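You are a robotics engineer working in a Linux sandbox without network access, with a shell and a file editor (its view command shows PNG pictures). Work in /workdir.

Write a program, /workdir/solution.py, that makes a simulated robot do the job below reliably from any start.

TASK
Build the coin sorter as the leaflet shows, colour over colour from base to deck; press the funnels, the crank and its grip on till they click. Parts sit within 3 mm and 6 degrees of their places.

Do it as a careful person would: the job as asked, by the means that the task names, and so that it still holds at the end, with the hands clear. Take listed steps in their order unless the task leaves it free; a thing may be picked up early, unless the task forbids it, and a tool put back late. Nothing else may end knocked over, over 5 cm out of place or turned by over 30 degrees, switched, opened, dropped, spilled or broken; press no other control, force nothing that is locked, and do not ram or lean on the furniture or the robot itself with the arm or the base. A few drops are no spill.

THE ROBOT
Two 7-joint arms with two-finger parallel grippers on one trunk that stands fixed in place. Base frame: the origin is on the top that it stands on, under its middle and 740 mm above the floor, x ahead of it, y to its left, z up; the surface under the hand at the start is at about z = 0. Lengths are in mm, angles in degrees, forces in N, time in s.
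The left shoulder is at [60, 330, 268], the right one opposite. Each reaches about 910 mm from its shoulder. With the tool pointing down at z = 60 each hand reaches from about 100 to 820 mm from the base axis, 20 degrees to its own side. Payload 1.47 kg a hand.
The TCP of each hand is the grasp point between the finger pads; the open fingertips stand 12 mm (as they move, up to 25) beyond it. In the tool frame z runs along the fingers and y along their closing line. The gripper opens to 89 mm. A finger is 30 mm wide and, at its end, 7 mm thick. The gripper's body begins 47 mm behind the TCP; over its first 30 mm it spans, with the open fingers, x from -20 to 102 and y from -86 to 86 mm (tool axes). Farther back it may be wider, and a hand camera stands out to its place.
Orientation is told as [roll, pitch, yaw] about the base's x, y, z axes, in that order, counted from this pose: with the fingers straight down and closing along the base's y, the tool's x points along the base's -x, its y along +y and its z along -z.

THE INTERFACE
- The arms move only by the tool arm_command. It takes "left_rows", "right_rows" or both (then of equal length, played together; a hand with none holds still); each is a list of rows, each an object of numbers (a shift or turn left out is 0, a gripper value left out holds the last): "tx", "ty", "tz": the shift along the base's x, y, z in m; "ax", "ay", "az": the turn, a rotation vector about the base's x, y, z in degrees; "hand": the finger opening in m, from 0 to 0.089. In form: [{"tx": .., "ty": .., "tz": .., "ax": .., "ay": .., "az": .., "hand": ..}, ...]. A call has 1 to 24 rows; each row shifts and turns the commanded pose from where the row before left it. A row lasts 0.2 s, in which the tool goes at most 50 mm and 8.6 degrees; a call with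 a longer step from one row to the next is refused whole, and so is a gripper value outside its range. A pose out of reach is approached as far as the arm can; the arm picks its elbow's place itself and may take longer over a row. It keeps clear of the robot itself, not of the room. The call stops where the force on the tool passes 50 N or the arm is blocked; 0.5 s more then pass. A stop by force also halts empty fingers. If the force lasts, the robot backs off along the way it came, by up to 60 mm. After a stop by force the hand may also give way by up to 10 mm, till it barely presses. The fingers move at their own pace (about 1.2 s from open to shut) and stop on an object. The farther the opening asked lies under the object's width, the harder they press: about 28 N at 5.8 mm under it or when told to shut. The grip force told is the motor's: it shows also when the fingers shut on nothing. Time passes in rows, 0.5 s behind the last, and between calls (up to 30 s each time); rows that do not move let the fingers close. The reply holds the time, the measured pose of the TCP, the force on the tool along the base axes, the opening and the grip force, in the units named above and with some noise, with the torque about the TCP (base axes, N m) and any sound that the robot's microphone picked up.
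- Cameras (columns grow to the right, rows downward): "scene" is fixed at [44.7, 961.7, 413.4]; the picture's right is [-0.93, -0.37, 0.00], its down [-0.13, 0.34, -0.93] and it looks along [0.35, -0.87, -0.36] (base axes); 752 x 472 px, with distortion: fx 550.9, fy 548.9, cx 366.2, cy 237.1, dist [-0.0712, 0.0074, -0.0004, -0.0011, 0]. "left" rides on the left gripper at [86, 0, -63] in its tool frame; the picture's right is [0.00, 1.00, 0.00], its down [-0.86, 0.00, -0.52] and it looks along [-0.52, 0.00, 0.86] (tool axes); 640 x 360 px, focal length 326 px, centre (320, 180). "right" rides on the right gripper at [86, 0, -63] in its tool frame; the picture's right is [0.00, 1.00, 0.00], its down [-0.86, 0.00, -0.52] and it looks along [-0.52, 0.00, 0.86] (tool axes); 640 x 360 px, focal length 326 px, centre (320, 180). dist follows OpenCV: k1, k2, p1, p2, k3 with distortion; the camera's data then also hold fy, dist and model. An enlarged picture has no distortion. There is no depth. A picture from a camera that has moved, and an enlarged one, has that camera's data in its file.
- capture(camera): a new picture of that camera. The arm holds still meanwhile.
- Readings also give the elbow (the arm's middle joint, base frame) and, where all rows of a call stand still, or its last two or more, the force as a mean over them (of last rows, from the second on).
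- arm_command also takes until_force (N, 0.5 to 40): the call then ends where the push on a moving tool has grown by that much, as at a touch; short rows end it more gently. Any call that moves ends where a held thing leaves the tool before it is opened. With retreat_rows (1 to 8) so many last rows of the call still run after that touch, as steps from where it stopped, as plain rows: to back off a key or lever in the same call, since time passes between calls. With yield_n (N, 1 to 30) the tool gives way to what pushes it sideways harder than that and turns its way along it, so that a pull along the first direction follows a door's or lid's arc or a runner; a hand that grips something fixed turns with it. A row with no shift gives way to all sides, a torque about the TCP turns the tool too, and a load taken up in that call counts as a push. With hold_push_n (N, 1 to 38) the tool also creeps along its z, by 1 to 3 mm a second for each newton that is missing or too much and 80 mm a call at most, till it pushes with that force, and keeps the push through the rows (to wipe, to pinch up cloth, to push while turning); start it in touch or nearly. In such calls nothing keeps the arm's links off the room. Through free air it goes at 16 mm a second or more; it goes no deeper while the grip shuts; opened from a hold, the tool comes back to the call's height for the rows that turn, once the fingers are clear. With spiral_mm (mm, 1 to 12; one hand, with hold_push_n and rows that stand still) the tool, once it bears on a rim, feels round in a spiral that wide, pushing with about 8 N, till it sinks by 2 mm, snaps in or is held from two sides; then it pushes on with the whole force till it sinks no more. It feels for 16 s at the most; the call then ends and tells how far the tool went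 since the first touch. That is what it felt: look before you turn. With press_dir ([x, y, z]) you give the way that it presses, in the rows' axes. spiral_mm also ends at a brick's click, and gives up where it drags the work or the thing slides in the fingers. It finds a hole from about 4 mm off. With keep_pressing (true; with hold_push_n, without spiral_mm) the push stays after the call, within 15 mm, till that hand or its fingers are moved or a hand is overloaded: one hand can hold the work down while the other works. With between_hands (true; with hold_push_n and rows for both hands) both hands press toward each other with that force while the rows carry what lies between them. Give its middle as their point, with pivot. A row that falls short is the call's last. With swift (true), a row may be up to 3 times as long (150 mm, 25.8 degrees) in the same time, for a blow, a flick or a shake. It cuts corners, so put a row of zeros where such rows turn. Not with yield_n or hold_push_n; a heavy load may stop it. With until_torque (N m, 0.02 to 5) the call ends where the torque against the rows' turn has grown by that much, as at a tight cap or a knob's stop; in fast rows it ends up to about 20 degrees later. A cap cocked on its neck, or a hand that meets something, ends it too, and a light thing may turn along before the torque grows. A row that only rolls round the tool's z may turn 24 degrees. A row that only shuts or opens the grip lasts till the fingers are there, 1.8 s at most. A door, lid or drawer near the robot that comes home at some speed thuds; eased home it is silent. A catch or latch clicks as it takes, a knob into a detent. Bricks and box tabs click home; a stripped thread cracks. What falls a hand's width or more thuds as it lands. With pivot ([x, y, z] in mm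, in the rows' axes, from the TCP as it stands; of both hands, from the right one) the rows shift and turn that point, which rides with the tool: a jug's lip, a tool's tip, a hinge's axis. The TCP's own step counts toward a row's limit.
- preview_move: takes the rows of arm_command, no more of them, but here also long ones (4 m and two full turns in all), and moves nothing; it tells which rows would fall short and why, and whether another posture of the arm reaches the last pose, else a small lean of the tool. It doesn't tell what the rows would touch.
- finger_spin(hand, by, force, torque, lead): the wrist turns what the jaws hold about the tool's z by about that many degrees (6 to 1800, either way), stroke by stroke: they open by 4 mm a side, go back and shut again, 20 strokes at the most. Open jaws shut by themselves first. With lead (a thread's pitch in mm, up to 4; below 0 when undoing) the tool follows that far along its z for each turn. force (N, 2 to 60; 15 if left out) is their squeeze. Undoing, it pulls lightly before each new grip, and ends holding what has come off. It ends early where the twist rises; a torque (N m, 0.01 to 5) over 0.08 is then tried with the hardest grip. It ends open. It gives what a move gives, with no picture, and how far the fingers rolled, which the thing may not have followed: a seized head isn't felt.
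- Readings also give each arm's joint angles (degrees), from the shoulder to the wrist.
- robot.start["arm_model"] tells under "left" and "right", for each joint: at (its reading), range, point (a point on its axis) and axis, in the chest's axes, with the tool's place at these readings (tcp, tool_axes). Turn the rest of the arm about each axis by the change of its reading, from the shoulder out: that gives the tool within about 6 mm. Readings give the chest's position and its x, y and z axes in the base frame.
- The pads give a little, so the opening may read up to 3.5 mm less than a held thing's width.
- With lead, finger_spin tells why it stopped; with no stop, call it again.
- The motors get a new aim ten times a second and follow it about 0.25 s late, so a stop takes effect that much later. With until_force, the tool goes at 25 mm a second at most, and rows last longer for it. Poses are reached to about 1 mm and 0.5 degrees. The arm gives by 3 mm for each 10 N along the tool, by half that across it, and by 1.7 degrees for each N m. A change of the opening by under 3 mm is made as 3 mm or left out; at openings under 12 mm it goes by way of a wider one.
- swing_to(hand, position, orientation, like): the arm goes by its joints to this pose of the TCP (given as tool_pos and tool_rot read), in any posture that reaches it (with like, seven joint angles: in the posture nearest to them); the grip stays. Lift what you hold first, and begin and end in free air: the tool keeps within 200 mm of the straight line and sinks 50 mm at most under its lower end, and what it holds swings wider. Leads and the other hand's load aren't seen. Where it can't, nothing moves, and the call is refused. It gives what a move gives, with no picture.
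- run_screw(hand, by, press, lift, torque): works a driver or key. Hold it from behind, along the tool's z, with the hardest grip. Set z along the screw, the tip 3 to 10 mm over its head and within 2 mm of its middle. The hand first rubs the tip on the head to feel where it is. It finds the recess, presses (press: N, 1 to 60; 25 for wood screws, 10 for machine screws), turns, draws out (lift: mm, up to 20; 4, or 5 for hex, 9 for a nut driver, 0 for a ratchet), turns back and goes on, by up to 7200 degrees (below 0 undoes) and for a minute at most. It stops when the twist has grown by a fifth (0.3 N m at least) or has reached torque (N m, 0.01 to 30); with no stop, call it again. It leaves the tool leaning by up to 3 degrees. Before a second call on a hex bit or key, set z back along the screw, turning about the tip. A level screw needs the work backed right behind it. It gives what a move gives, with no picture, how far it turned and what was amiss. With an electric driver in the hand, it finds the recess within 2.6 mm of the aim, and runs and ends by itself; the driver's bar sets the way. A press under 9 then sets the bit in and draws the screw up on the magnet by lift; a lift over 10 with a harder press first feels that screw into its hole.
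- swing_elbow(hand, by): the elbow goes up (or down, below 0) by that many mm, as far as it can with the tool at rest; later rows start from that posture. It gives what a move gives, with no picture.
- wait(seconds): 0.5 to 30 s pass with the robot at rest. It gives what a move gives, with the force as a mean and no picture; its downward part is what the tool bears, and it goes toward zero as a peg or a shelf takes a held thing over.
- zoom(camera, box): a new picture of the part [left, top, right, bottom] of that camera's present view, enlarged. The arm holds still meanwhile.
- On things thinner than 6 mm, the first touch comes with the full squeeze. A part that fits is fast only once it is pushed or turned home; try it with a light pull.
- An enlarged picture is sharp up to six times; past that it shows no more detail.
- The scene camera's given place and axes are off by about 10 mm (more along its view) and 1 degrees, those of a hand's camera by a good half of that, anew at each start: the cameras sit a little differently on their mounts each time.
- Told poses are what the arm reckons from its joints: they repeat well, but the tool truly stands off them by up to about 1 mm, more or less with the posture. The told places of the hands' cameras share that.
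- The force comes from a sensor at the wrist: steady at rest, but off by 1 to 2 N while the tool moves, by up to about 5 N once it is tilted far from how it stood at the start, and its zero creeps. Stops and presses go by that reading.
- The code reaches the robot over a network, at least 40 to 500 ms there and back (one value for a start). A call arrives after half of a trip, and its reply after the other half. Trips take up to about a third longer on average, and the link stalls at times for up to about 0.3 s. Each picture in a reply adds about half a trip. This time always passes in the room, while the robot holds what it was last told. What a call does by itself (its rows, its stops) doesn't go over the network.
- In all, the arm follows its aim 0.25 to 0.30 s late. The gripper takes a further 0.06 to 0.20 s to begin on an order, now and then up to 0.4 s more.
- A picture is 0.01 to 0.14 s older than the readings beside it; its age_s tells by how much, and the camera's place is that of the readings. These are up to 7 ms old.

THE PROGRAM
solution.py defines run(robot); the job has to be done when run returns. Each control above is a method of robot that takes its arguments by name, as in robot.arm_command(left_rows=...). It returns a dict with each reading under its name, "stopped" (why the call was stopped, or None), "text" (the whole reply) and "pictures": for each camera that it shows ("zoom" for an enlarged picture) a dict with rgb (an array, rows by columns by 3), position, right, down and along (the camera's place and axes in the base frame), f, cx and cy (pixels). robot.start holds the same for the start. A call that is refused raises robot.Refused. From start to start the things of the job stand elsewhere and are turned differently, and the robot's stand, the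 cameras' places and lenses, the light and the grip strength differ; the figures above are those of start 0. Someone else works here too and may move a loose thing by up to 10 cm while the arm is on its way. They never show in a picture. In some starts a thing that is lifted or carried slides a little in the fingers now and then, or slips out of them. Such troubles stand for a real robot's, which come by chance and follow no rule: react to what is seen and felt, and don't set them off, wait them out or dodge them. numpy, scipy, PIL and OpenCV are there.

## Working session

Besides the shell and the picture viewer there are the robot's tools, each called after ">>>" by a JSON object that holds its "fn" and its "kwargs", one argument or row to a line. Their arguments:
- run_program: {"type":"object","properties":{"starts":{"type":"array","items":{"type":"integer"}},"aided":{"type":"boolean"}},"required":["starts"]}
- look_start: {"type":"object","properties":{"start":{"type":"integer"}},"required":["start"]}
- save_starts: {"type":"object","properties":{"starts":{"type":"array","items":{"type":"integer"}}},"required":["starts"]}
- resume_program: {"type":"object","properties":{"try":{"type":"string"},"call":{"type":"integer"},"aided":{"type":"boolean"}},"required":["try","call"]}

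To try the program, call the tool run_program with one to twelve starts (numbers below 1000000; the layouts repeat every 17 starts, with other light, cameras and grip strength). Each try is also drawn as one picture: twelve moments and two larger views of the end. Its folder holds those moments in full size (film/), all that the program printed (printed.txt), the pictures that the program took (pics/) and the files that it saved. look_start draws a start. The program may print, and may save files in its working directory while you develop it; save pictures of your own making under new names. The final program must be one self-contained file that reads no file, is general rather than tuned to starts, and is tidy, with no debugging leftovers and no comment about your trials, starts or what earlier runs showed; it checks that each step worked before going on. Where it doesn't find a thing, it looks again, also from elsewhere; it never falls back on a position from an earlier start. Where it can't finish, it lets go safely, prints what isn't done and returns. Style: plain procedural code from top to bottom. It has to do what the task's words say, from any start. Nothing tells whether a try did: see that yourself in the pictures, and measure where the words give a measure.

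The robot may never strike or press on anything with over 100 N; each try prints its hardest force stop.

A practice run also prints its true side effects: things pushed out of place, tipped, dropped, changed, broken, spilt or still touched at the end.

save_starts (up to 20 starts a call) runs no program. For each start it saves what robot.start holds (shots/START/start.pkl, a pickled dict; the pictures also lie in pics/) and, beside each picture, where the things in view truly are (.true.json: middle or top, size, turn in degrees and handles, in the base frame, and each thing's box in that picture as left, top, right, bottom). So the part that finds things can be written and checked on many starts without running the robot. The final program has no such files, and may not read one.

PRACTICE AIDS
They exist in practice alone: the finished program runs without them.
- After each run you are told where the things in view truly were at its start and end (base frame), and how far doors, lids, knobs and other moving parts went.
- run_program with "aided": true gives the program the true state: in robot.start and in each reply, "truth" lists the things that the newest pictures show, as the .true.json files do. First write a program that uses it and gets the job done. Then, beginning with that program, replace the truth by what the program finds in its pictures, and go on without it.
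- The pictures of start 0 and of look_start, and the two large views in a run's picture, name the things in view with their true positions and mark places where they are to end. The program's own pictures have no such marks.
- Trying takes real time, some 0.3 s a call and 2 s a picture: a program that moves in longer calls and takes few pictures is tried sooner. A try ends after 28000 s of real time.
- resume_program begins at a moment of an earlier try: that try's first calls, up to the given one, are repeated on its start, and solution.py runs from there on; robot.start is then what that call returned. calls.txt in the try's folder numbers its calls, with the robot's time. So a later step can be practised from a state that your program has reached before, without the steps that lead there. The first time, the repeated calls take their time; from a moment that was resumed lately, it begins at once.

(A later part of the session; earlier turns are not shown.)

```bash
cd /workdir/dev; cat src/c_*.py src/d_*.py src/e_*.py
```

```text
# ---------------------------------------------------------------- taking pictures

CAMERA_TILT = 31.2
CAMERA = shift(86, 0, -63) @ turn(1, -CAMERA_TILT) @ turn(2, 90)
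FOCAL, PICTURE = 326.4, np.array([640, 360])


def photograph(job, arm, item=None, margin=12):
    """A picture from the hand's camera; with a thing given, it is enlarged to just hold that with a margin."""
    pause(job)
    box = None
    if item is not None:
        corners = np.mgrid[-1:2:2, -1:2:2, -1:2:2].reshape(3, -1).T
        points = place(item.pose, item.middle + corners * (item.high - item.middle + margin))
        seen = place(inverse(tool_of(job, arm) @ CAMERA @ arm.mount), points)
        pixels = seen[:, :2] / np.maximum(seen[:, 2:], 1) * FOCAL + PICTURE / 2
        share = max((np.ptp(pixels, axis=0) / PICTURE).max(), 0.25)
        if share < 0.8:
            half = np.array([16, 9]) * int(share * 20 + 1)
            centre = np.clip((pixels.min(0) + pixels.max(0)) / 2, half, PICTURE - half).astype(int)
            box = np.r_[centre - half, centre + half].tolist()
    if box is None:
        picture = order(job, 'capture', camera=arm.name)['pictures'][arm.name]
    else:
        picture = order(job, 'zoom', camera=arm.name, box=box)['pictures']['zoom']
    tool = tool_of(job, arm)
    return Record(arm=arm, rgb=picture['rgb'], tool=tool, focal=picture['f'],
                  centre=np.array([picture['cx'], picture['cy']]) - 0.5,
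                  fingers=thing('fingers', finger_solids(opening_of(job, arm)), tool), layers={})


def camera_of(shot):
    return shot.tool @ CAMERA @ shot.arm.mount


def in_plain_sight(eye, points, things):
    """Which of the points an eye sees past the things."""
    rays = points[:, None] + unit(eye - points)[:, None] * (np.linspace(1.2, 14, 50) ** 2)[:, None]
    return distance(things, rays, 0.0).min(1) > -0.2


def sight_is_clear(job, arm, joints, target):
    """Whether the camera, in this posture, sees the target past the robot's own links."""
    other = other_arm(job, arm)
    own, radii, tool = arm_balls(arm, joints)
    others, other_radii, _ = arm_balls(other, other.rest)
    links = len(arm.balls)
    centres, radii = np.r_[own[0, :links], others[0]], np.r_[radii[:links], other_radii]
    ray = np.linspace(place(tool[0], CAMERA[:3, 3]), target, 25)[3:-2]
    screens = [item for item in job.room if item.name in ('foot', 'stand', 'mast', 'leaflet')]
    return (norm(ray[:, None] - centres) - radii).min() > 10 and distance(screens, ray, 15).min() > 10


def go_and_face(job, arms, target, reach, lean=0.0, elsewhere=(), item=None):
    """Bring a hand's camera to look at the target from that far off, and tell which arm it is.

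    The view leans from the vertical by about lean; it comes from another side than the places in elsewhere,
    and from one where little hides the thing; of a tube it shows an end.
    """
    points = target[None] + 10 * UP if item is None else place(item.pose, item.skin[::len(item.skin) // 30 + 1])
    for _ in range(5):
        options = []
        for tilt, yaw in ((tilt, yaw) for tilt in (0, 15, 30, 45) for yaw in range(0, 360, 30)):
            camera = shift(*target) @ turn(2, yaw + 90) @ turn(0, 180 - tilt) @ shift(z=-reach)
            tool = camera @ inverse(CAMERA)
            sameness = sum(max(0, 40 - angle_between(unit(eye - target), -camera[:3, 2])) for eye in elsewhere)
            shown = in_plain_sight(camera[:3, 3], points, seen_things(job, item)).mean()
            if item is not None and item.kind == 'tube':
                shown *= 0.4 + abs(camera[:3, 2] @ item.pose[:3, 2])
            for arm in arms:
                balls = hand_balls(job, arm)
                gap = room_for(obstacles(job), place(tool, balls[:, :3]), balls[:, 3])
                found = best_posture(job, arm, [tool]) if gap > 20 else None
                if found and sight_is_clear(job, arm, found[1], target):
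                    cost = found[0] + 2 * abs(tilt - lean) + 3 * sameness - 150 * shown + 15 * arm.resting
                    options.append((cost, arm, found[1]))
        if not options:
            reach += 50
            continue
        _, arm, joints = min(options, key=first)
        try:
            travel(job, arm, joints)
            return arm
        except Setback:
            continue
    raise Setback('no camera can be brought to look there')


def look_around(job, arms, target, views, item=None, margin=25):
    """Pictures of a place, or of the thing there, each from another side; views are their distances and leans."""
    shots = []
    for reach, lean in views:
        arm = go_and_face(job, arms, target, reach, lean, [camera_of(shot)[:3, 3] for shot in shots], item)
        arms = [arm]
        shots.append(photograph(job, arm, item, margin))
    return shots
# ---------------------------------------------------------------- fitting models to pictures

def project(shot, points):
    camera = camera_of(shot)
    seen = (points - camera[:3, 3]) @ camera[:3, :3]
    return seen[..., :2] / np.maximum(seen[..., 2:], 1) * shot.focal + shot.centre


def in_picture(pixels, border=3):
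    return ((pixels > border) & (pixels < PICTURE - 1 - border)).all(-1)


def creases_of(item):
    """Points along the edges of a model: place, direction, the two faces' normals, and how the edge bends."""
    spacing = max(3.0, norm(item.high - item.low) / 40)
    rows = []

    def add(*fields):
        count = max(len(field) for field in fields if np.ndim(field) == 2)
        rows.append(np.hstack([np.broadcast_to(field, (count, np.shape(field)[-1])) for field in fields]))

    def circle(centre, radius, before, after, bend):
        count = max(12, int(2 * np.pi * radius / spacing))
        out = np.c_[around(1, np.arange(count) * 360 / count), np.zeros(count)]
        add(centre + radius * out, np.cross(UP, out), before[0] * out + before[1] * UP,
            after[0] * out + after[1] * UP, [bend])

    def line(a, b, before, after, bend):
        count = int(norm(b - a) / spacing) + 1
        add(a + (np.arange(count)[:, None] + 0.5) / count * (b - a), unit(b - a), before, after, [bend])

    for solid in item.solids:
        following = np.roll(solid.outline, -1, 0)
        normals = unit(following - solid.outline) @ [[0, -1], [1, 0]]
        for a, b, before, after in zip(solid.outline, following, np.roll(normals, 1, 0), normals):
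            bend = np.degrees(np.arctan2(before[0] * after[1] - before[1] * after[0], before @ after))
            if solid.axis is None:
                bottom, top, side = solid.low[2], solid.high[2], np.r_[after, 0]
                line(np.r_[a, top], np.r_[b, top], side, UP, 90)
                line(np.r_[a, bottom], np.r_[b, bottom], side, -UP, 90)
                line(np.r_[a, bottom], np.r_[a, top], np.r_[before, 0], side, bend)
            elif a[0] > 0:
                circle(np.r_[solid.axis, a[1]], a[0], before, after, bend)
    for x, y, z, radius in item.marks:
        face = (0, np.sign(z - item.low[2] - 0.1))
        circle(np.array([x, y, z]), radius, face, face, 90)
    return np.vstack(rows)


def contours(item, eye):
    """Points and directions of the lines that a model shows to an eye, all in the model's own frame."""
    if not hasattr(item, 'creases'):
        item.creases = creases_of(item)
    points, directions, before, after, bend = np.split(item.creases, [3, 6, 9, 12], axis=1)
    facing = np.c_[((eye - points) * before).sum(1), ((eye - points) * after).sum(1)] > 0
    shown = (facing.all(1) & (np.abs(bend[:, 0]) > 60)) | ((facing.sum(1) == 1) & (bend[:, 0] > 0))
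    points, directions = [points[shown]], [directions[shown]]
    for solid in (solid for solid in item.solids if solid.axis is not None):
        towards = eye[:2] - solid.axis
        for a, b in zip(solid.outline, np.roll(solid.outline, -1, 0)):
            outward, upward = b[1] - a[1], a[0] - b[0]
            cosine = (outward * a[0] + upward * (a[1] - eye[2])) / max(outward * norm(towards), 1e-9)
            if outward > 2 and abs(cosine) < 0.95:
                for side in (-1, 1):
                    out = around(1, np.degrees(np.arctan2(towards[1], towards[0]) + side * np.arccos(cosine)))
                    ends = np.r_[solid.axis + a[0] * out, a[1]], np.r_[solid.axis + b[0] * out, b[1]]
                    points.append(np.linspace(*ends, int(outward / 3) + 3)[1:-1])
                    directions.append(np.tile(unit(ends[1] - ends[0]), (len(points[-1]), 1)))
    return np.vstack(points), np.vstack(directions)


def unhidden(shot, points, things):
    """Which of the points the picture shows, past the things and the fingers."""
    eye = camera_of(shot)[:3, 3]
    shown = in_picture(project(shot, points)) & (points[:, 2] > -3)
    rays = np.linspace(points[shown], eye, 60)[:-4].swapaxes(0, 1)
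    shown[shown] = in_plain_sight(eye, points[shown], things) & (distance([shot.fingers], rays, 3.0).min(1) > 2)
    return shown


def shown_contours(shot, item, pose, things=()):
    points, directions = contours(item, place(inverse(pose), camera_of(shot)[:3, 3]))
    shown = unhidden(shot, place(pose, points), [posed(item, pose), *things])
    return points[shown], directions[shown]


def picture_lines(shot, pose, points, directions):
    """Where contour points lie in the picture, and which way they run there."""
    pixels = project(shot, place(pose, points))
    return pixels, unit(project(shot, place(pose, points + 0.1 * directions)) - pixels)


def sample(layer, pixels):
    spots = pixels.reshape(-1, pixels.shape[-2], 2).astype(np.float32)
    values = cv2.remap(layer, spots, None, cv2.INTER_LINEAR, borderMode=cv2.BORDER_REPLICATE)
    return values.reshape(pixels.shape[:-1] + layer.shape[2:])


def tones(shot):
    """The picture, smoothed, on a scale on which edges count alike in light and shade."""
    if 'tones' not in shot.layers:
        shot.layers['tones'] = np.log(cv2.GaussianBlur(shot.rgb.astype(np.float32), (0, 0), 0.9) + 25)
    return shot.layers['tones']


def edges_near(shot, pixels, along, width):
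    """For each point of a line, the offset across it of the likeliest edge; NaN where there is none."""
    across = along @ [[0, 1], [-1, 0]]
    offsets = np.arange(-width - 1.5, width + 1.6, 0.5)
    strip = pixels[:, None] + offsets[:, None] * across[:, None]
    behind, here, ahead = (sample(tones(shot), strip + step * along[:, None]) for step in (-1.5, 0, 1.5))
    mean = (behind + here + ahead) / 3
    strength = norm(mean[:, 2:] - mean[:, :-2])
    askew = norm(ahead - behind)[:, 2:-2] / 3
    left, peak, right = strength[:, :-2], strength[:, 1:-1], strength[:, 2:]
    offsets = offsets[2:-2] + 0.25 * np.clip((left - right) / np.minimum(left + right - 2 * peak, -1e-6), -1, 1)
    merit = np.sqrt(np.minimum(peak, 0.4)) * np.exp(-(offsets / width) ** 2)
    merit *= (peak >= left) & (peak >= right) & (peak > 0.035) & (askew < 0.5 * peak)
    best = np.arange(len(pixels)), merit.argmax(1)
    return np.where(merit[best] > 0, offsets[best], np.nan)


def fit(item, pose, shots, slack, things=(), axes=np.eye(3), widths=(5, 3, 2, 1.5), mount_slack=()):
    """Shift and turn a model until its contours lie on the edges in the pictures.

    slack tells how far it may be off, in mm along the axes and in degrees about them. With mount_slack,
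    the mount of the pictures' camera is put right as well. Gives the pose and the share of the contours found.
    """
    arm, mount = shots[0].arm, shots[0].arm.mount
    spread = np.r_[slack, mount_slack]

    def state(scaled):
        change = scaled * spread
        if len(mount_slack):
            arm.mount = varied(mount, change[6:])
        return varied(pose, np.r_[axes @ change[:3], axes @ change[3:6]], item.middle)

    def misses(scaled, matches):
        moved = state(scaled)
        return [((project(shot, place(moved, points)) - edges) * across).sum(1)
                for shot, points, edges, across in matches]

    scaled, lines, share = np.zeros(len(spread)), [], 0.0
    for round_, width in enumerate(widths):
        moved, matches = state(scaled), []
        if round_ in (0, 2):
            lines = [(shot, *shown_contours(shot, item, moved, things)) for shot in shots]
            lines = [line for line in lines if len(line[1]) > 8]
        for shot, points, directions in lines:
            pixels, along = picture_lines(shot, moved, points, directions)
            offsets, across = edges_near(shot, pixels, along, width), along @ [[0, 1], [-1, 0]]
            found = np.isfinite(offsets)
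            matches.append((shot, points[found], (pixels + offsets[:, None] * across)[found], across[found]))
        if sum(len(match[1]) for match in matches) < 8:
            return moved, 0.0
        for _ in range(3):
            miss = np.concatenate(misses(scaled, matches))
            slopes = np.array([np.concatenate(misses(scaled + step, matches)) - miss
                               for step in 1e-3 * np.eye(len(spread))]) / 1e-3
            weights = min(1, 40 * len(matches) / len(miss)) / (1 + (3 * miss / width) ** 2) / (width / 3) ** 2
            scaled -= np.linalg.solve(slopes * weights @ slopes.T + np.eye(len(spread)),
                                      slopes * weights @ miss + scaled)
        share = np.exp(-np.concatenate(misses(scaled, matches)) ** 2 / 2).sum() / sum(len(line[1]) for line in lines)
    return state(scaled), share
# ---------------------------------------------------------------- finding things

BENCH = np.array([(-60.0, -450.0), (700.0, 660.0)])
# For each colour, the ramps of hue, saturation and brightness within which a pixel counts as it.
COLOURS = {
    'red': ((-30, -12, 12, 19), (0.15, 0.3, 9, 10), (0.1, 0.2, 9, 10)),
    'orange': ((12, 19, 28.5, 32), (0.25, 0.42, 9, 10), (0.15, 0.3, 9, 10)),
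    'yellow': ((35.5, 39.5, 56, 70), (0.25, 0.38, 9, 10), (0.2, 0.4, 9, 10)),
    'green': ((60, 90, 150, 165), (0.1, 0.22, 9, 10), (0.08, 0.16, 9, 10)),
    'blue': ((180, 200, 235, 255), (0.12, 0.25, 9, 10), (0.08, 0.16, 9, 10)),
    'wood': ((27, 30.5, 38, 42), (0.2, 0.3, 0.62, 0.75), (0.4, 0.6, 9, 10)),
    'cream': ((-99, -98, 998, 999), (-2, -1, 0.27, 0.38), (0.65, 1.0, 9, 10)),
    'dark': ((-99, -98, 998, 999), (-2, -1, 0.3, 0.55), (-2, -1, 0.6, 1.6)),
    'steel': ((-99, -98, 998, 999), (-2, -1, 0.45, 0.7), (-2, -1, 9, 10)),
}


def balance_white(arm, shots):
    """Set a camera's colour gains by the bench's wood, which fills most of the pictures."""
    spots = np.mgrid[100:550:10, -400:600:10, 0:1].reshape(3, -1).T
    pixels = np.vstack([sample(shot.rgb, project(shot, spots[unhidden(shot, spots, [])])) for shot in shots]) + 1.0
    tint = np.log(pixels / pixels[:, 1:2])
    warmth = tint[:, 0] - tint[:, 2]
    arm.gains = np.exp([0.19, 0, -0.33] - np.median(tint[warmth > np.median(warmth)], 0))


def colour_layer(shot, colour):
    """How well each pixel fits a colour, from 0 to 1."""
    if 'hsv' not in shot.layers:
        balanced = cv2.GaussianBlur(shot.rgb, (0, 0), 1) * shot.arm.gains
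        hsv = cv2.cvtColor(balanced.astype(np.float32), cv2.COLOR_RGB2HSV)
        shot.layers['hsv'] = (hsv[..., 0] + 60) % 360 - 60, hsv[..., 1], hsv[..., 2] / 140
    if colour not in shot.layers:
        fits = [np.interp(values, ramp, (0, 1, 1, 0)) for values, ramp in zip(shot.layers['hsv'], COLOURS[colour])]
        shot.layers[colour] = np.prod(fits, 0).astype(np.float32)
    return shot.layers[colour]


def edge_layers(shot, reach):
    """For each of eight directions, how clear (0 to 255) an edge runs that way within reach of each pixel."""
    if 'edges' not in shot.layers:
        dx, dy = (cv2.Sobel(tones(shot), cv2.CV_32F, *axis, scale=1 / 8) for axis in ((1, 0), (0, 1)))
        slopes = np.array([norm(dx * s - dy * c) for c, s in around(1, np.arange(8) * 22.5).tolist()])
        clear = np.clip((slopes - 1.5 * np.roll(slopes, 4, 0) - 0.02) / 0.09, 0, 1)
        shot.layers['edges'] = (clear * 255).astype(np.uint8)
    kernel = cv2.getStructuringElement(cv2.MORPH_ELLIPSE if reach < 8 else cv2.MORPH_RECT, (2 * reach + 1,) * 2)
    return np.array([cv2.dilate(layer, kernel).ravel() for layer in shot.layers['edges']])


def open_view(shot, things):
    """1 at the pixels that neither the fingers nor the things cover."""
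    mask = np.zeros(PICTURE[::-1], np.uint8)
    mask[2:-2, 2:-2] = 1
    for item in [shot.fingers, *things]:
        for solid in item.solids:
            corners = place(item.pose, surface([solid], 25.0))
            corners = corners[place(inverse(camera_of(shot)), corners)[:, 2] > 30]
            if len(corners) > 2:
                cv2.fillConvexPoly(mask, cv2.convexHull(project(shot, corners).astype(np.int32)), 0)
    return mask


def pixel_numbers(shot, points, shifts):
    """The number of the pixel under each point, for each shift of them all; those outside fall on the border."""
    camera = camera_of(shot)
    seen = ((points - camera[:3, 3]) @ camera[:3, :3]).T.astype(np.float32)
    seen = seen[:, None] + (shifts @ camera[:3, :3]).T.astype(np.float32)[..., None]
    scale = np.float32(shot.focal) / np.maximum(seen[2], 1)
    column, row = (np.clip(seen[k] * scale + np.float32(shot.centre[k] + 0.5), 0, PICTURE[k] - 1) for k in (0, 1))
    return row.astype(np.int32) * PICTURE[0] + column.astype(np.int32)


def pixel_size(shot, pose):
    """About how many mm a pixel covers at the height of a pose."""
    return (camera_of(shot)[2, 3] - pose[2, 3]) / shot.focal


def resting_poses(item, rests):
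    """The poses in which a thing may lie on the bench, with its middle over the origin."""
    poses = []
    for rest in rests:
        period = item.period if abs(rest[2, 2]) > 0.999 else 180 if item.two_ended else 360
        yaws = np.arange(0, period or 1, 10 if item.period else 15)
        poses += [grounded(item, pose) for pose in turn(2, yaws) @ rest]
    return poses


def search_view(item, pose, shot, things, grain):
    """What a search for the thing needs of a picture: its open pixels, its edges, and the pixels worth trying."""
    pixel = pixel_size(shot, pose)
    mask = open_view(shot, things)
    colour, points = next(iter(item.paint.items()))
    span = int(norm(item.middle - points).mean() / pixel) + 1
    coloured = cv2.blur(colour_layer(shot, colour) * mask, (2 * span + 1,) * 2) > 0.02
    crossed = edge_layers(shot, span)
    likely = (coloured & (mask > 0)).ravel() & (np.minimum(crossed[:4], crossed[4:]).max(0) > 128)
    edges = sum(edge_layers(shot, max(1, round(reach * grain / pixel))) // 2 for reach in (0.8, 1.6))
    return Record(shot=shot, mask=mask.ravel(), likely=likely, edges=edges)


def guesses(item, shots, things, area, rests, heights):
    """Poses within an area in which the thing's contours and colours roughly fit the pictures, the best first."""
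    level = shift(z=min(heights))
    grain = max(norm(item.high - item.low) / 64, min(pixel_size(shot, level) for shot in shots))
    steps = np.arange(-23, 24, 2) * grain
    grid = np.stack(np.meshgrid(steps, steps, heights), -1).reshape(-1, 3)
    screens = [other for other in things if other.name not in ('base', 'deck') or other.pose[2, 3] > max(heights)]
    views = [search_view(item, level, shot, screens, grain) for shot in shots]
    poses, found = resting_poses(item, rests), []
    centre = np.array([[0, 0, min(place(poses[0], item.middle)[2], 60)]])
    for x, y in np.mgrid[tuple(slice(low + 24 * grain, high + 24 * grain, 48 * grain)
                               for low, high in area.T)].reshape(2, -1).T:
        shifts = grid + (x, y, 0)
        shifts = shifts[(shifts[:, :2] < area[1]).all(1) & (distance(things, shifts + 6 * UP, 5.0) > 0)]
        pixels = [pixel_numbers(view.shot, centre, shifts)[:, 0] for view in views]
        seeing = [view for view, numbers in zip(views, pixels) if view.mask[numbers].any()]
        shifts = shifts[np.any([view.likely[numbers] for view, numbers in zip(views, pixels)], 0)]
        for pose in poses if len(shifts) else ():
            found += best_shifts(item, pose, seeing, shifts)
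    return sorted((guess for guess in found if guess[0] > 0.1), key=first, reverse=True)


def best_shifts(item, pose, views, shifts):
    """The score and the shifted pose for the best of the shifts at each height."""
    painted, counted = np.zeros((2, len(item.paint), len(shifts)))
    for view in views:
        for k, (colour, points) in enumerate(item.paint.items()):
            pixels = pixel_numbers(view.shot, place(pose, points), shifts)
            painted[k] += (colour_layer(view.shot, colour).ravel()[pixels] * view.mask[pixels]).sum(1)
            counted[k] += view.mask[pixels].sum(1)
    painted = (painted / (counted + 2)).mean(0)
    likely = painted > max(0.25, 0.6 * painted.max())
    if not likely.any():
        return []
    shifts, lined, counted = shifts[likely], 0, 0
    there = shift(*shifts.mean(0)) @ pose
    for view in views:
        eye = place(inverse(there), camera_of(view.shot)[:3, 3])
        points, directions = contours(item, eye)
        chosen = np.arange(0, len(points), len(points) // 70 + 1)
        chosen = chosen[in_plain_sight(eye, points[chosen], [posed(item, np.eye(4))])]
        points, directions = points[chosen], directions[chosen]
        along = picture_lines(view.shot, there, points, directions)[1]
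        way = np.round(np.arctan2(along[:, 1], along[:, 0]) * 8 / np.pi).astype(int) % 8
        pixels = pixel_numbers(view.shot, place(pose, points), shifts)
        lined += (view.edges[way, pixels] * view.mask[pixels]).mean(1) / 255
        counted += view.mask[pixels].mean(1)
    scores = lined / (counted + 0.4) * np.sqrt(painted[likely])
    best = [np.argmax(scores * (shifts[:, 2] == height)) for height in np.unique(shifts[:, 2])]
    return [(scores[k], shift(*shifts[k]) @ pose) for k in best]


def paint_match(item, pose, shots, things=()):
    """How well the colours in the pictures fit the thing in this pose, from 0 to 1."""
    matches = []
    for colour, points in item.paint.items():
        points = place(pose, points)
        values = [sample(colour_layer(shot, colour), project(shot, points))[unhidden(shot, points, things)]
                  for shot in shots]
        matches.append(np.concatenate(values))
    return np.mean([values.mean() for values in matches if len(values)] or [0])


def shown_part(item, pose, shots, things):
    """The largest part of the thing that one of the pictures shows, from 0 to 1."""
    return max(unhidden(shot, place(pose, item.skin[::len(item.skin) // 60 + 1]), things).mean() for shot in shots)


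def mouth_evidence(tube, pose, shots, things):
    """Above 0 where the pictures show a tube's mouth as it would be in this pose, below 0 where that end is closed."""
    bore, rim = (place(pose, np.c_[around(tube.high[0] - inset, range(0, 360, 15)), np.full(24, tube.high[2])])
                 for inset in (4.5, 1.9))
    total = 0.0
    for shot in shots:
        if unit(camera_of(shot)[:3, 3] - rim.mean(0)) @ pose[:3, 2] > 0.2:
            inside, outside = project(shot, bore), project(shot, rim)
            telling = unhidden(shot, rim, things) & (norm(inside - outside) > 3)
            contrast = norm(sample(tones(shot), inside) - sample(tones(shot), outside))
            total += np.interp(contrast[telling], (0.08, 0.25), (-1, 1)).sum()
    return total


def right_way_round(item, pose, share, shots, things):
    """The fit of a tube or of the grip, or the fit the other way round if the pictures speak for that."""
    other, other_share = fit(item, pose @ end_over_end(item), shots, [3, 3, 2, 0.05, 0.05, 3], things)
    if item.kind == 'tube':
        better = mouth_evidence(item, other, shots, things) > mouth_evidence(item, pose, shots, things) + 6
    else:
        better = other_share > share + 0.08
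    return (other, other_share) if better else (pose, share)


def settle(item, pose, shots, things, doubt, paint=0.6):
    """Fit a thing that lies about, at most about doubt off the pose. Gives (quality, pose).

    It keeps its lean unless it fits clearly better with another. The quality falls where its colours
    match by less than paint.
    """
    pixels = doubt / min(pixel_size(shot, pose) for shot in shots)
    if pixels > 4:
        pose = fit(item, pose, shots, [2 * doubt, 2 * doubt, 3, 0.05, 0.05, 8], things,
                   widths=np.linspace(min(1.5 * pixels, 20), 6, 3))[0]
    kept, kept_share = fit(item, pose, shots, [6, 6, 4, 0.05, 0.05, 10], things)
    if item.kind in ('tube', 'grip') and kept_share > 0.3:
        kept, kept_share = right_way_round(item, kept, kept_share, shots, things)
    tilted, tilted_share = fit(item, kept, shots, [4, 4, 4, 10, 10, 5], things)
    better = tilted_share > kept_share + 0.08 and angle_between(tilted[:3, 2], kept[:3, 2]) < 9.5
    pose, share = (tilted, tilted_share) if better else (kept, kept_share)
    askew = 4 < angle_between(pose[:3, 2], UP) % 90 < 86
    return share * min(1, paint_match(item, pose, shots, things) / paint) * (1 - 0.1 * askew), pose


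def find(item, shots, things, area=BENCH, rests=None, heights=(0, TRAY_TOP), in_view=0.7):
    """The quality and the pose of the thing's best fit among those that lie free of the other things.

    A fit counts less where the pictures show less of the thing than the part in_view.
    """
    results, tried = [(0.0, None)], []
    grain = norm(item.high - item.low) / 64
    for score, pose in guesses(item, shots, things, area, item.rests if rests is None else rests, heights):
        middle = place(pose, item.middle)
        alike = [other for other in tried if norm(place(other, item.middle) - middle) < 20 * grain]
        alike = [other for other in alike if norm(other[2] - pose[2]) < 0.01]
        if len(alike) > 1 or any(np.abs(other - pose)[:3, :3].max() < 0.4 for other in alike):
            continue
        if len(tried) == 16 or score < 0.6 * max(results, key=first)[0]:
            break
        tried.append(pose)
        quality, pose = settle(item, pose, shots, things, 2 * grain)
        skin = place(pose, item.skin)
        if (distance(things, np.r_[skin, skin + 6 * UP], 0.0).min() > -2.5
                and all(norm(place(pose, item.middle) - spot) > 15 for spot in item.ruled_out)):
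            results.append((quality * min(1, shown_part(item, pose, shots, things) / in_view), pose))
    return max(results, key=first)
```

```bash
cd /workdir/dev; cat src/f_*.py src/g_*.py
```

```text
# ---------------------------------------------------------------- learning where everything is

FOUND = 0.42
SURVEY = {'right': [(430, -260), (430, 0), (160, -220), (160, 20)],
          'left': [(430, 240), (430, 480), (200, 480), (190, 240)]}
SEARCH_ORDER = ['base', 'deck', 'hopper ring', 'star wheel', 'funnel', 'tube', 'pillar', 'crank', 'grip']


def area_around(point, reach):
    return np.array([point[:2] - reach, point[:2] + reach])


def loose_parts(job):
    return [item for item in job.kit if item not in job.built and not item.missing]


def look_over_bench(job, lean):
    """Pictures of the whole bench, from the hands that are free."""
    shots = []
    for name, targets in SURVEY.items():
        for target in targets:
            for arm in sorted(free_arms(job), key=lambda arm: arm.name != name):
                try:
                    go_and_face(job, [arm], np.array([*target, 0.0]), 430, lean)
                except Setback:
                    continue
                if opening_of(job, arm) < OPEN - 5:
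                    set_fingers(job, arm, OPEN)
                shots.append(photograph(job, arm))
                break
    if not shots:
        raise Setback('the bench cannot be looked over')
    return shots


def calibrate(job, arm, base):
    """Learn how the camera truly sits on this hand, from pictures of the base."""
    for _ in range(3):
        views = [(330, 15), (290, 30), (290, 30), (340, 45), (330, 30)]
        shots = look_around(job, [arm], middle_of(base), views, base, margin=0)
        sightings = [(shot, *find(base, [shot], [], area_around(middle_of(base), 95), heights=(0,))) for shot in shots]
        sightings = [(shot, pose) for shot, quality, pose in sightings if quality > 0.3]
        if len(sightings) < 3:
            continue
        corners = np.c_[CORNERS, np.full(4, base.high[2])]
        pixels = [project(shot, place(pose, corners)) for shot, pose in sightings]
        last = sightings[-1][1]
        rough = shift(*last[:2, 3]) @ turn(2, yaw_of(last))

        def misses(change):
            arm.mount = varied(np.eye(4), change[:6])
            base.pose = rough @ shift(*change[6:8]) @ turn(2, change[8])
            return np.concatenate([(project(shot, place(base.pose, corners)) - seen).ravel()
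                                   for (shot, _), seen in zip(sightings, pixels)] + [change[:3] / 6, change[3:6]])

        misses(least_squares(misses, np.zeros(9), loss='soft_l1').x)
        base.pose, share = fit(base, base.pose, shots, [3, 3, 0.01, 0.01, 0.01, 2], widths=(8, 5, 3, 2, 1.5),
                               mount_slack=[4, 4, 6, 1, 1, 1])
        if share > 0.55:
            return
    raise Setback(f'the {arm.name} camera cannot be calibrated on the base')


def heights_for(item):
    """What a part may lie on: the bench, a tray, the deck's strips or what it was last seen on."""
    heights = [0, TRAY_TOP] + [20] * (item.kind == 'deck')
    last = 0 if item.missing else underside(item, item.pose)
    return heights + [last] * bool(last > max(heights) + 4)


def note_pose(item, quality, pose):
    """Take a pose that was found for a part, if it is good enough; a round part gets its x axis upmost."""
    item.missing = quality < FOUND
    if not item.missing:
        pose = shift(z=max(0, -underside(item, pose))) @ pose
        upright = item.period or abs(pose[2, 2]) > 0.999
        item.pose = pose if upright else pose @ turn(2, np.degrees(np.arctan2(pose[2, 1], pose[2, 0])))
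    return not item.missing


def inspect(job, item):
    """Look closely from two sides at where a part seems to be, and tell whether it is there."""
    middle, reach = middle_of(item), 190 + norm(item.high - item.low) / 2
    shots = look_around(job, free_arms(job), middle, [(reach, 35)] * 2, item)
    return note_pose(item, *find(item, shots, seen_things(job, item), area_around(middle, 15),
                                 heights=heights_for(item)))


def check_loose_parts(job, shots):
    """Mark as missing the loose parts that the pictures should show and do not."""
    for item in loose_parts(job):
        things = seen_things(job, item)
        showing = [shot for shot in shots if shown_part(item, item.pose, [shot], things) > 0.9]
        if showing and settle(item, item.pose, showing, things, 3)[0] < 0.25:
            item.missing = True


def locate(job, item):
    """Search for a missing part: round the place where it was last, then over the whole bench from new angles."""
    item.ruled_out = []
    heights = [0, TRAY_TOP, 21] + [place(other.pose, 6 * UP)[2] for other in job.built if other.kind == 'deck']
    for lean in ([None] if item.pose is not None else []) + [15, 30]:
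        if lean is None:
            target = middle_of(item) * (1, 1, 0)
            shots, area = look_around(job, free_arms(job), target, [(420, 15)] * 2), area_around(target, 180)
        else:
            shots, area = look_over_bench(job, lean), BENCH
        check_loose_parts(job, shots)
        for _ in range(3):
            quality, pose = find(item, shots, seen_things(job), area, heights=heights)
            if not note_pose(item, 1.25 * quality, pose):
                break
            if inspect(job, item):
                item.ruled_out = []
                return True
            item.ruled_out.append(middle_of(item))
    return False


def survey(job):
    """Find the base, calibrate both cameras on it, and find the leaflet and the parts."""
    base, leaflet = job.kit[0], make_leaflet()
    unknown = thing('unknown', [block(90, 900, -900, 900, 0, 130), block(490, 900, -900, 900, 0, 280)], np.eye(4))
    job.room.append(unknown)
    for arm in job.arms.values():
        choose_rest(job, arm)
    shots = job.overview
    for lean in (0, 15, 30):
        shots += look_over_bench(job, lean)
        for arm in {shot.arm for shot in shots}:
            balance_white(arm, [shot for shot in shots if shot.arm is arm])
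        if note_pose(base, *max((find(base, [shot], [], heights=(0,)) for shot in shots), key=first)):
            break
    else:
        raise Setback('the base is not to be found')
    for arm in reversed(job.arms.values()):
        calibrate(job, arm, base)
    quality, pose = find(leaflet, shots, [], heights=(0,))
    job.room.append(thing('leaflet', leaflet.solids, pose) if quality > 0.15 else
                    thing('leaflet', [block(510, 900, -900, 900, 0, 280)], np.eye(4)))
    doubtful = []
    for item in sorted(job.kit[1:], key=lambda item: SEARCH_ORDER.index(item.kind)):
        rests = item.rests[:1] if item.kind in ('pillar', 'crank') else item.rests
        quality, pose = find(item, shots, seen_things(job), rests=rests, heights=heights_for(item))
        if note_pose(item, quality, pose) and (quality < 0.52 or pose[2, 2] < 0.9 or item.kind in ('pillar', 'grip')):
            doubtful.append(item)
    if not any(item.missing for item in job.kit):
        job.room.remove(unknown)
    for item in doubtful:
        inspect(job, item)
    for item in job.kit:
        if item.missing:
            locate(job, item)
    job.room = [item for item in job.room if item is not unknown]
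    job.room += [thing('holder', [lathe([(10, 0), (17, 0), (17, 21), (10, 21)])], shift(*item.pose[:2, 3]))
                 for item in loose_parts(job) if item.kind == 'pillar']
# ---------------------------------------------------------------- planning a transfer

CRUISING_HEIGHT = 135.0
PICK_PLAY, RELEASE_PLAY = 14.0, 10.0


def grasp_of(width, low, tilt=0, frame=LEVEL, across=None, cost=0):
    """A way to hold a part: the tool's pose in the part's frame, leaning by tilt from the z axis of a frame on it.

    The fingers reach down to the height low in that frame, and by across past its axis.
    """
    cos, sin = around(1, abs(tilt))
    across = 15 * cos + 10 * sin if across is None else across
    tip = shift(np.sign(tilt) * (15 * cos - across), 0, low + 15 * sin)
    pose = frame @ tip @ turn(1, tilt) @ FINGERS_DOWN @ shift(z=-fingertip(width))
    return Record(pose=pose, width=width, cost=cost + 0.8 * abs(tilt) + 5 * (tilt < 0))


def grasps_of(item):
    """The ways to hold a part, the best first."""
    slight, width = (0, 20, -20), 2 * item.high[1]
    if item.kind == 'deck':
        grasps = [grasp_of(12, 9, tilt, frame) for tilt in slight for frame in turn(2, range(0, 360, 30))]
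    elif item.kind == 'hopper ring':
        grasps = [grasp_of(5, 14, tilt, frame) for tilt in slight for frame in shift(60.6) @ turn(2, (90, 270))]
    elif item.kind == 'star wheel':
        grasps = [grasp_of(26, 22, tilt, frame) for tilt in slight for frame in turn(2, (0, 30, 60))]
    elif item.kind == 'crank':
        grasps = [grasp_of(22, 2.5, tilt, frame) for tilt in slight for frame in shift(3) @ turn(2, (0, 180))]
    else:
        low, low_aslant = {'tube': (38, 28), 'funnel': (13, 7), 'pillar': (74, 62), 'grip': (8, 2.5)}[item.kind]
        grasps = [grasp_of(width, low - abs(tilt) / 6, tilt) for tilt in (0, 15, -15, 30, -30)]
        grasps += [grasp_of(width, low_aslant, side * tilt, across=min(width / 2 - 2.5, 12))
                   for tilt in (45, 60, 75, 90) for side in (1, -1)]
    if item.kind in ('tube', 'funnel', 'grip'):
        low = 28 if item.kind == 'tube' else 2.5
        grasps += [grasp_of(width, low, tilt, end_over_end(item), min(width / 2 - 2.5, 12), cost=120)
                   for tilt in (45, -45, 60, -60)]
    if item.kind == 'grip':
        endways = shift(*item.middle) @ turn(2, 90) @ turn(0, 90) @ turn(2, (0, 180))
        grasps += [grasp_of(item.high[2], -7.5, 0, frame, cost=90) for frame in endways]
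    return sorted(grasps, key=lambda grasp: grasp.cost)


def stations(item, pose, grasp, depth=12):
    """Poses of the tool about a grasp: drawn far back, just clear of the part, at it, and lifted with it."""
    tool = pose @ grasp
    clear = fingertip(0) - place(inverse(grasp), item.skin)[:, 2].min() + 8
    far = np.clip((CRUISING_HEIGHT + 25 - tool[2, 3]) / max(-tool[2, 2], 0.1), clear + 40, max(150, clear + 40))
    rise = max(CRUISING_HEIGHT - underside(item, pose), depth + 25)
    return tool @ shift(z=-far), tool @ shift(z=-clear), tool, shift(z=rise) @ tool


def crowding(job, item, pose, grasp, opening, depth=12):
    """How tight it is for the gripper on its way to and from a grasp; infinite where it would touch something."""
    far, near, tool, lifted = stations(item, pose, grasp, depth)
    balls = gripper_balls(opening)
    centres = place(np.array([far, near, (near + tool) / 2, tool, (tool + lifted) / 2, lifted]), balls[:, :3])
    radii = balls[:, 3] + 4 * (balls[:, 3] > 0)
    if (centres[..., 2] - radii).min() < np.clip(underside(item, pose), 0, TRAY_TOP) + 1:
        return np.inf
    gaps = (distance(obstacles(job, [item]), centres, radii + 20) - radii).min(0)
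    return np.inf if gaps.min() < 1.2 else (np.exp(-gaps / 5) * (1 + radii / 2)).sum()


def hidden_part(job, item, pose, tool):
    """How much of a part other things hide from the camera of a tool, from 0 to 1."""
    points = place(pose, item.skin[::len(item.skin) // 12 + 1])
    return 1 - in_plain_sight(place(tool, CAMERA[:3, 3]), points, seen_things(job, item)).mean()


def best_way(job, arm, item, poses, grasp, width, depth=None):
    """The best of the poses of a part to take it in, or with a depth to put it in: (cost, pose, joints) or None."""
    options, play = [], PICK_PLAY if depth is None else RELEASE_PLAY
    for pose in poses:
        tight = crowding(job, item, pose, grasp, width + play, depth or 12) if (pose @ grasp)[2, 2] < 0.1 else np.inf
        if np.isfinite(tight):
            far, near, tool, lifted = stations(item, pose, grasp, depth or 12)
            found = best_posture(job, arm, [far, tool, lifted] if depth is None else [lifted, tool, far])
            if found and depth is None:
                tight += 50 * (hidden_part(job, item, pose, far) + hidden_part(job, item, pose, near))
            options += [(tight + found[0], pose, found[1])] if found else []
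    return min(options, key=first, default=None)


def plan_transfer(job, item, goals, depth):
    """The best arm and grasp to take a part from where it is to one of the goals, or None."""
    best, poses = None, same_poses(item, item.pose)
    if item.two_ended:
        poses = np.concatenate([poses, poses @ end_over_end(item)])
    for grasp in grasps_of(item):
        if best and best.cost < grasp.cost + 45:
            break
        for arm in job.arms.values():
            take = best_way(job, arm, item, poses, grasp.pose, grasp.width)
            put = take and best_way(job, arm, item, goals, grasp.pose, grasp.width, depth)
            cost = put and grasp.cost + take[0] + put[0] + 10 * arm.resting
            if put and (best is None or cost < best.cost):
                best = Record(cost=cost, arm=arm, grasp=grasp.pose, width=grasp.width, pose=take[1], joints=take[2])
    return best


def plan_step(job, step):
    return plan_transfer(job, step.item, same_poses(step.item, goal_of(step)), step.depth)


def plan_ahead(job, step):
    """The plan for a step as it would be once the steps before it are done."""
    poses = [item.pose for item in job.kit]
    for earlier in job.steps[:job.steps.index(step)]:
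        earlier.item.pose = goal_of(earlier)
    plan = plan_step(job, step)
    for item, pose in zip(job.kit, poses):
        item.pose = pose
    return plan


def spare_places(job, item):
    """Up to three spots of bare bench that have much room about them, the best first."""
    spots = np.mgrid[140:520:20, -380:600:20, 0:1].reshape(3, -1).T.astype(float)
    radius = norm(item.high - item.low) / 2 + 12
    patch = np.vstack([around(radius * share, range(0, 360, 30)) for share in (0.4, 1)])
    patches = spots[:, None] + np.c_[patch, np.zeros(len(patch))]
    bare = np.max([(sample(colour_layer(shot, 'wood'), project(shot, patches))
                    * in_picture(project(shot, patches))).mean(1) for shot in job.overview], 0)
    room = distance(obstacles(job, [item]), spots + 15 * UP, 120.0)
    room = np.minimum(room, distance(job.kit[:1], spots, 200.0) - 50)
    stretch = np.min([norm(spots[:, :2] - arm.shoulder[:2]) for arm in job.arms.values()], 0)
    merit, chosen = room - np.abs(stretch - 380) / 6, []
    for k in np.argsort(-merit):
        if bare[k] > 0.85 and room[k] > radius and all(norm(spots[k] - spot) > 90 for spot in chosen):
            chosen.append(spots[k])
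    return chosen[:3]


def places_aside(job, item):
    """Sets of poses to put a part down in: upright if it stands well, else lying with its top toward the robot."""
    sets = [turn(2, range(0, 360, 30)) @ grounded(item, LEVEL)] * (item.kind != 'pillar')
    for rest in (rest for rest in item.rests if abs(rest[2, 2]) < 0.5 and not item.period):
        lying = turn(2, (-120, -90, -60)) @ grounded(item, rest)
        sets.append(np.concatenate([lying @ turn(2, 90), lying @ turn(2, 270)]))
    spots = spare_places(job, item)
    return [shift(*spot) @ poses for poses in sets for spot in spots]
```

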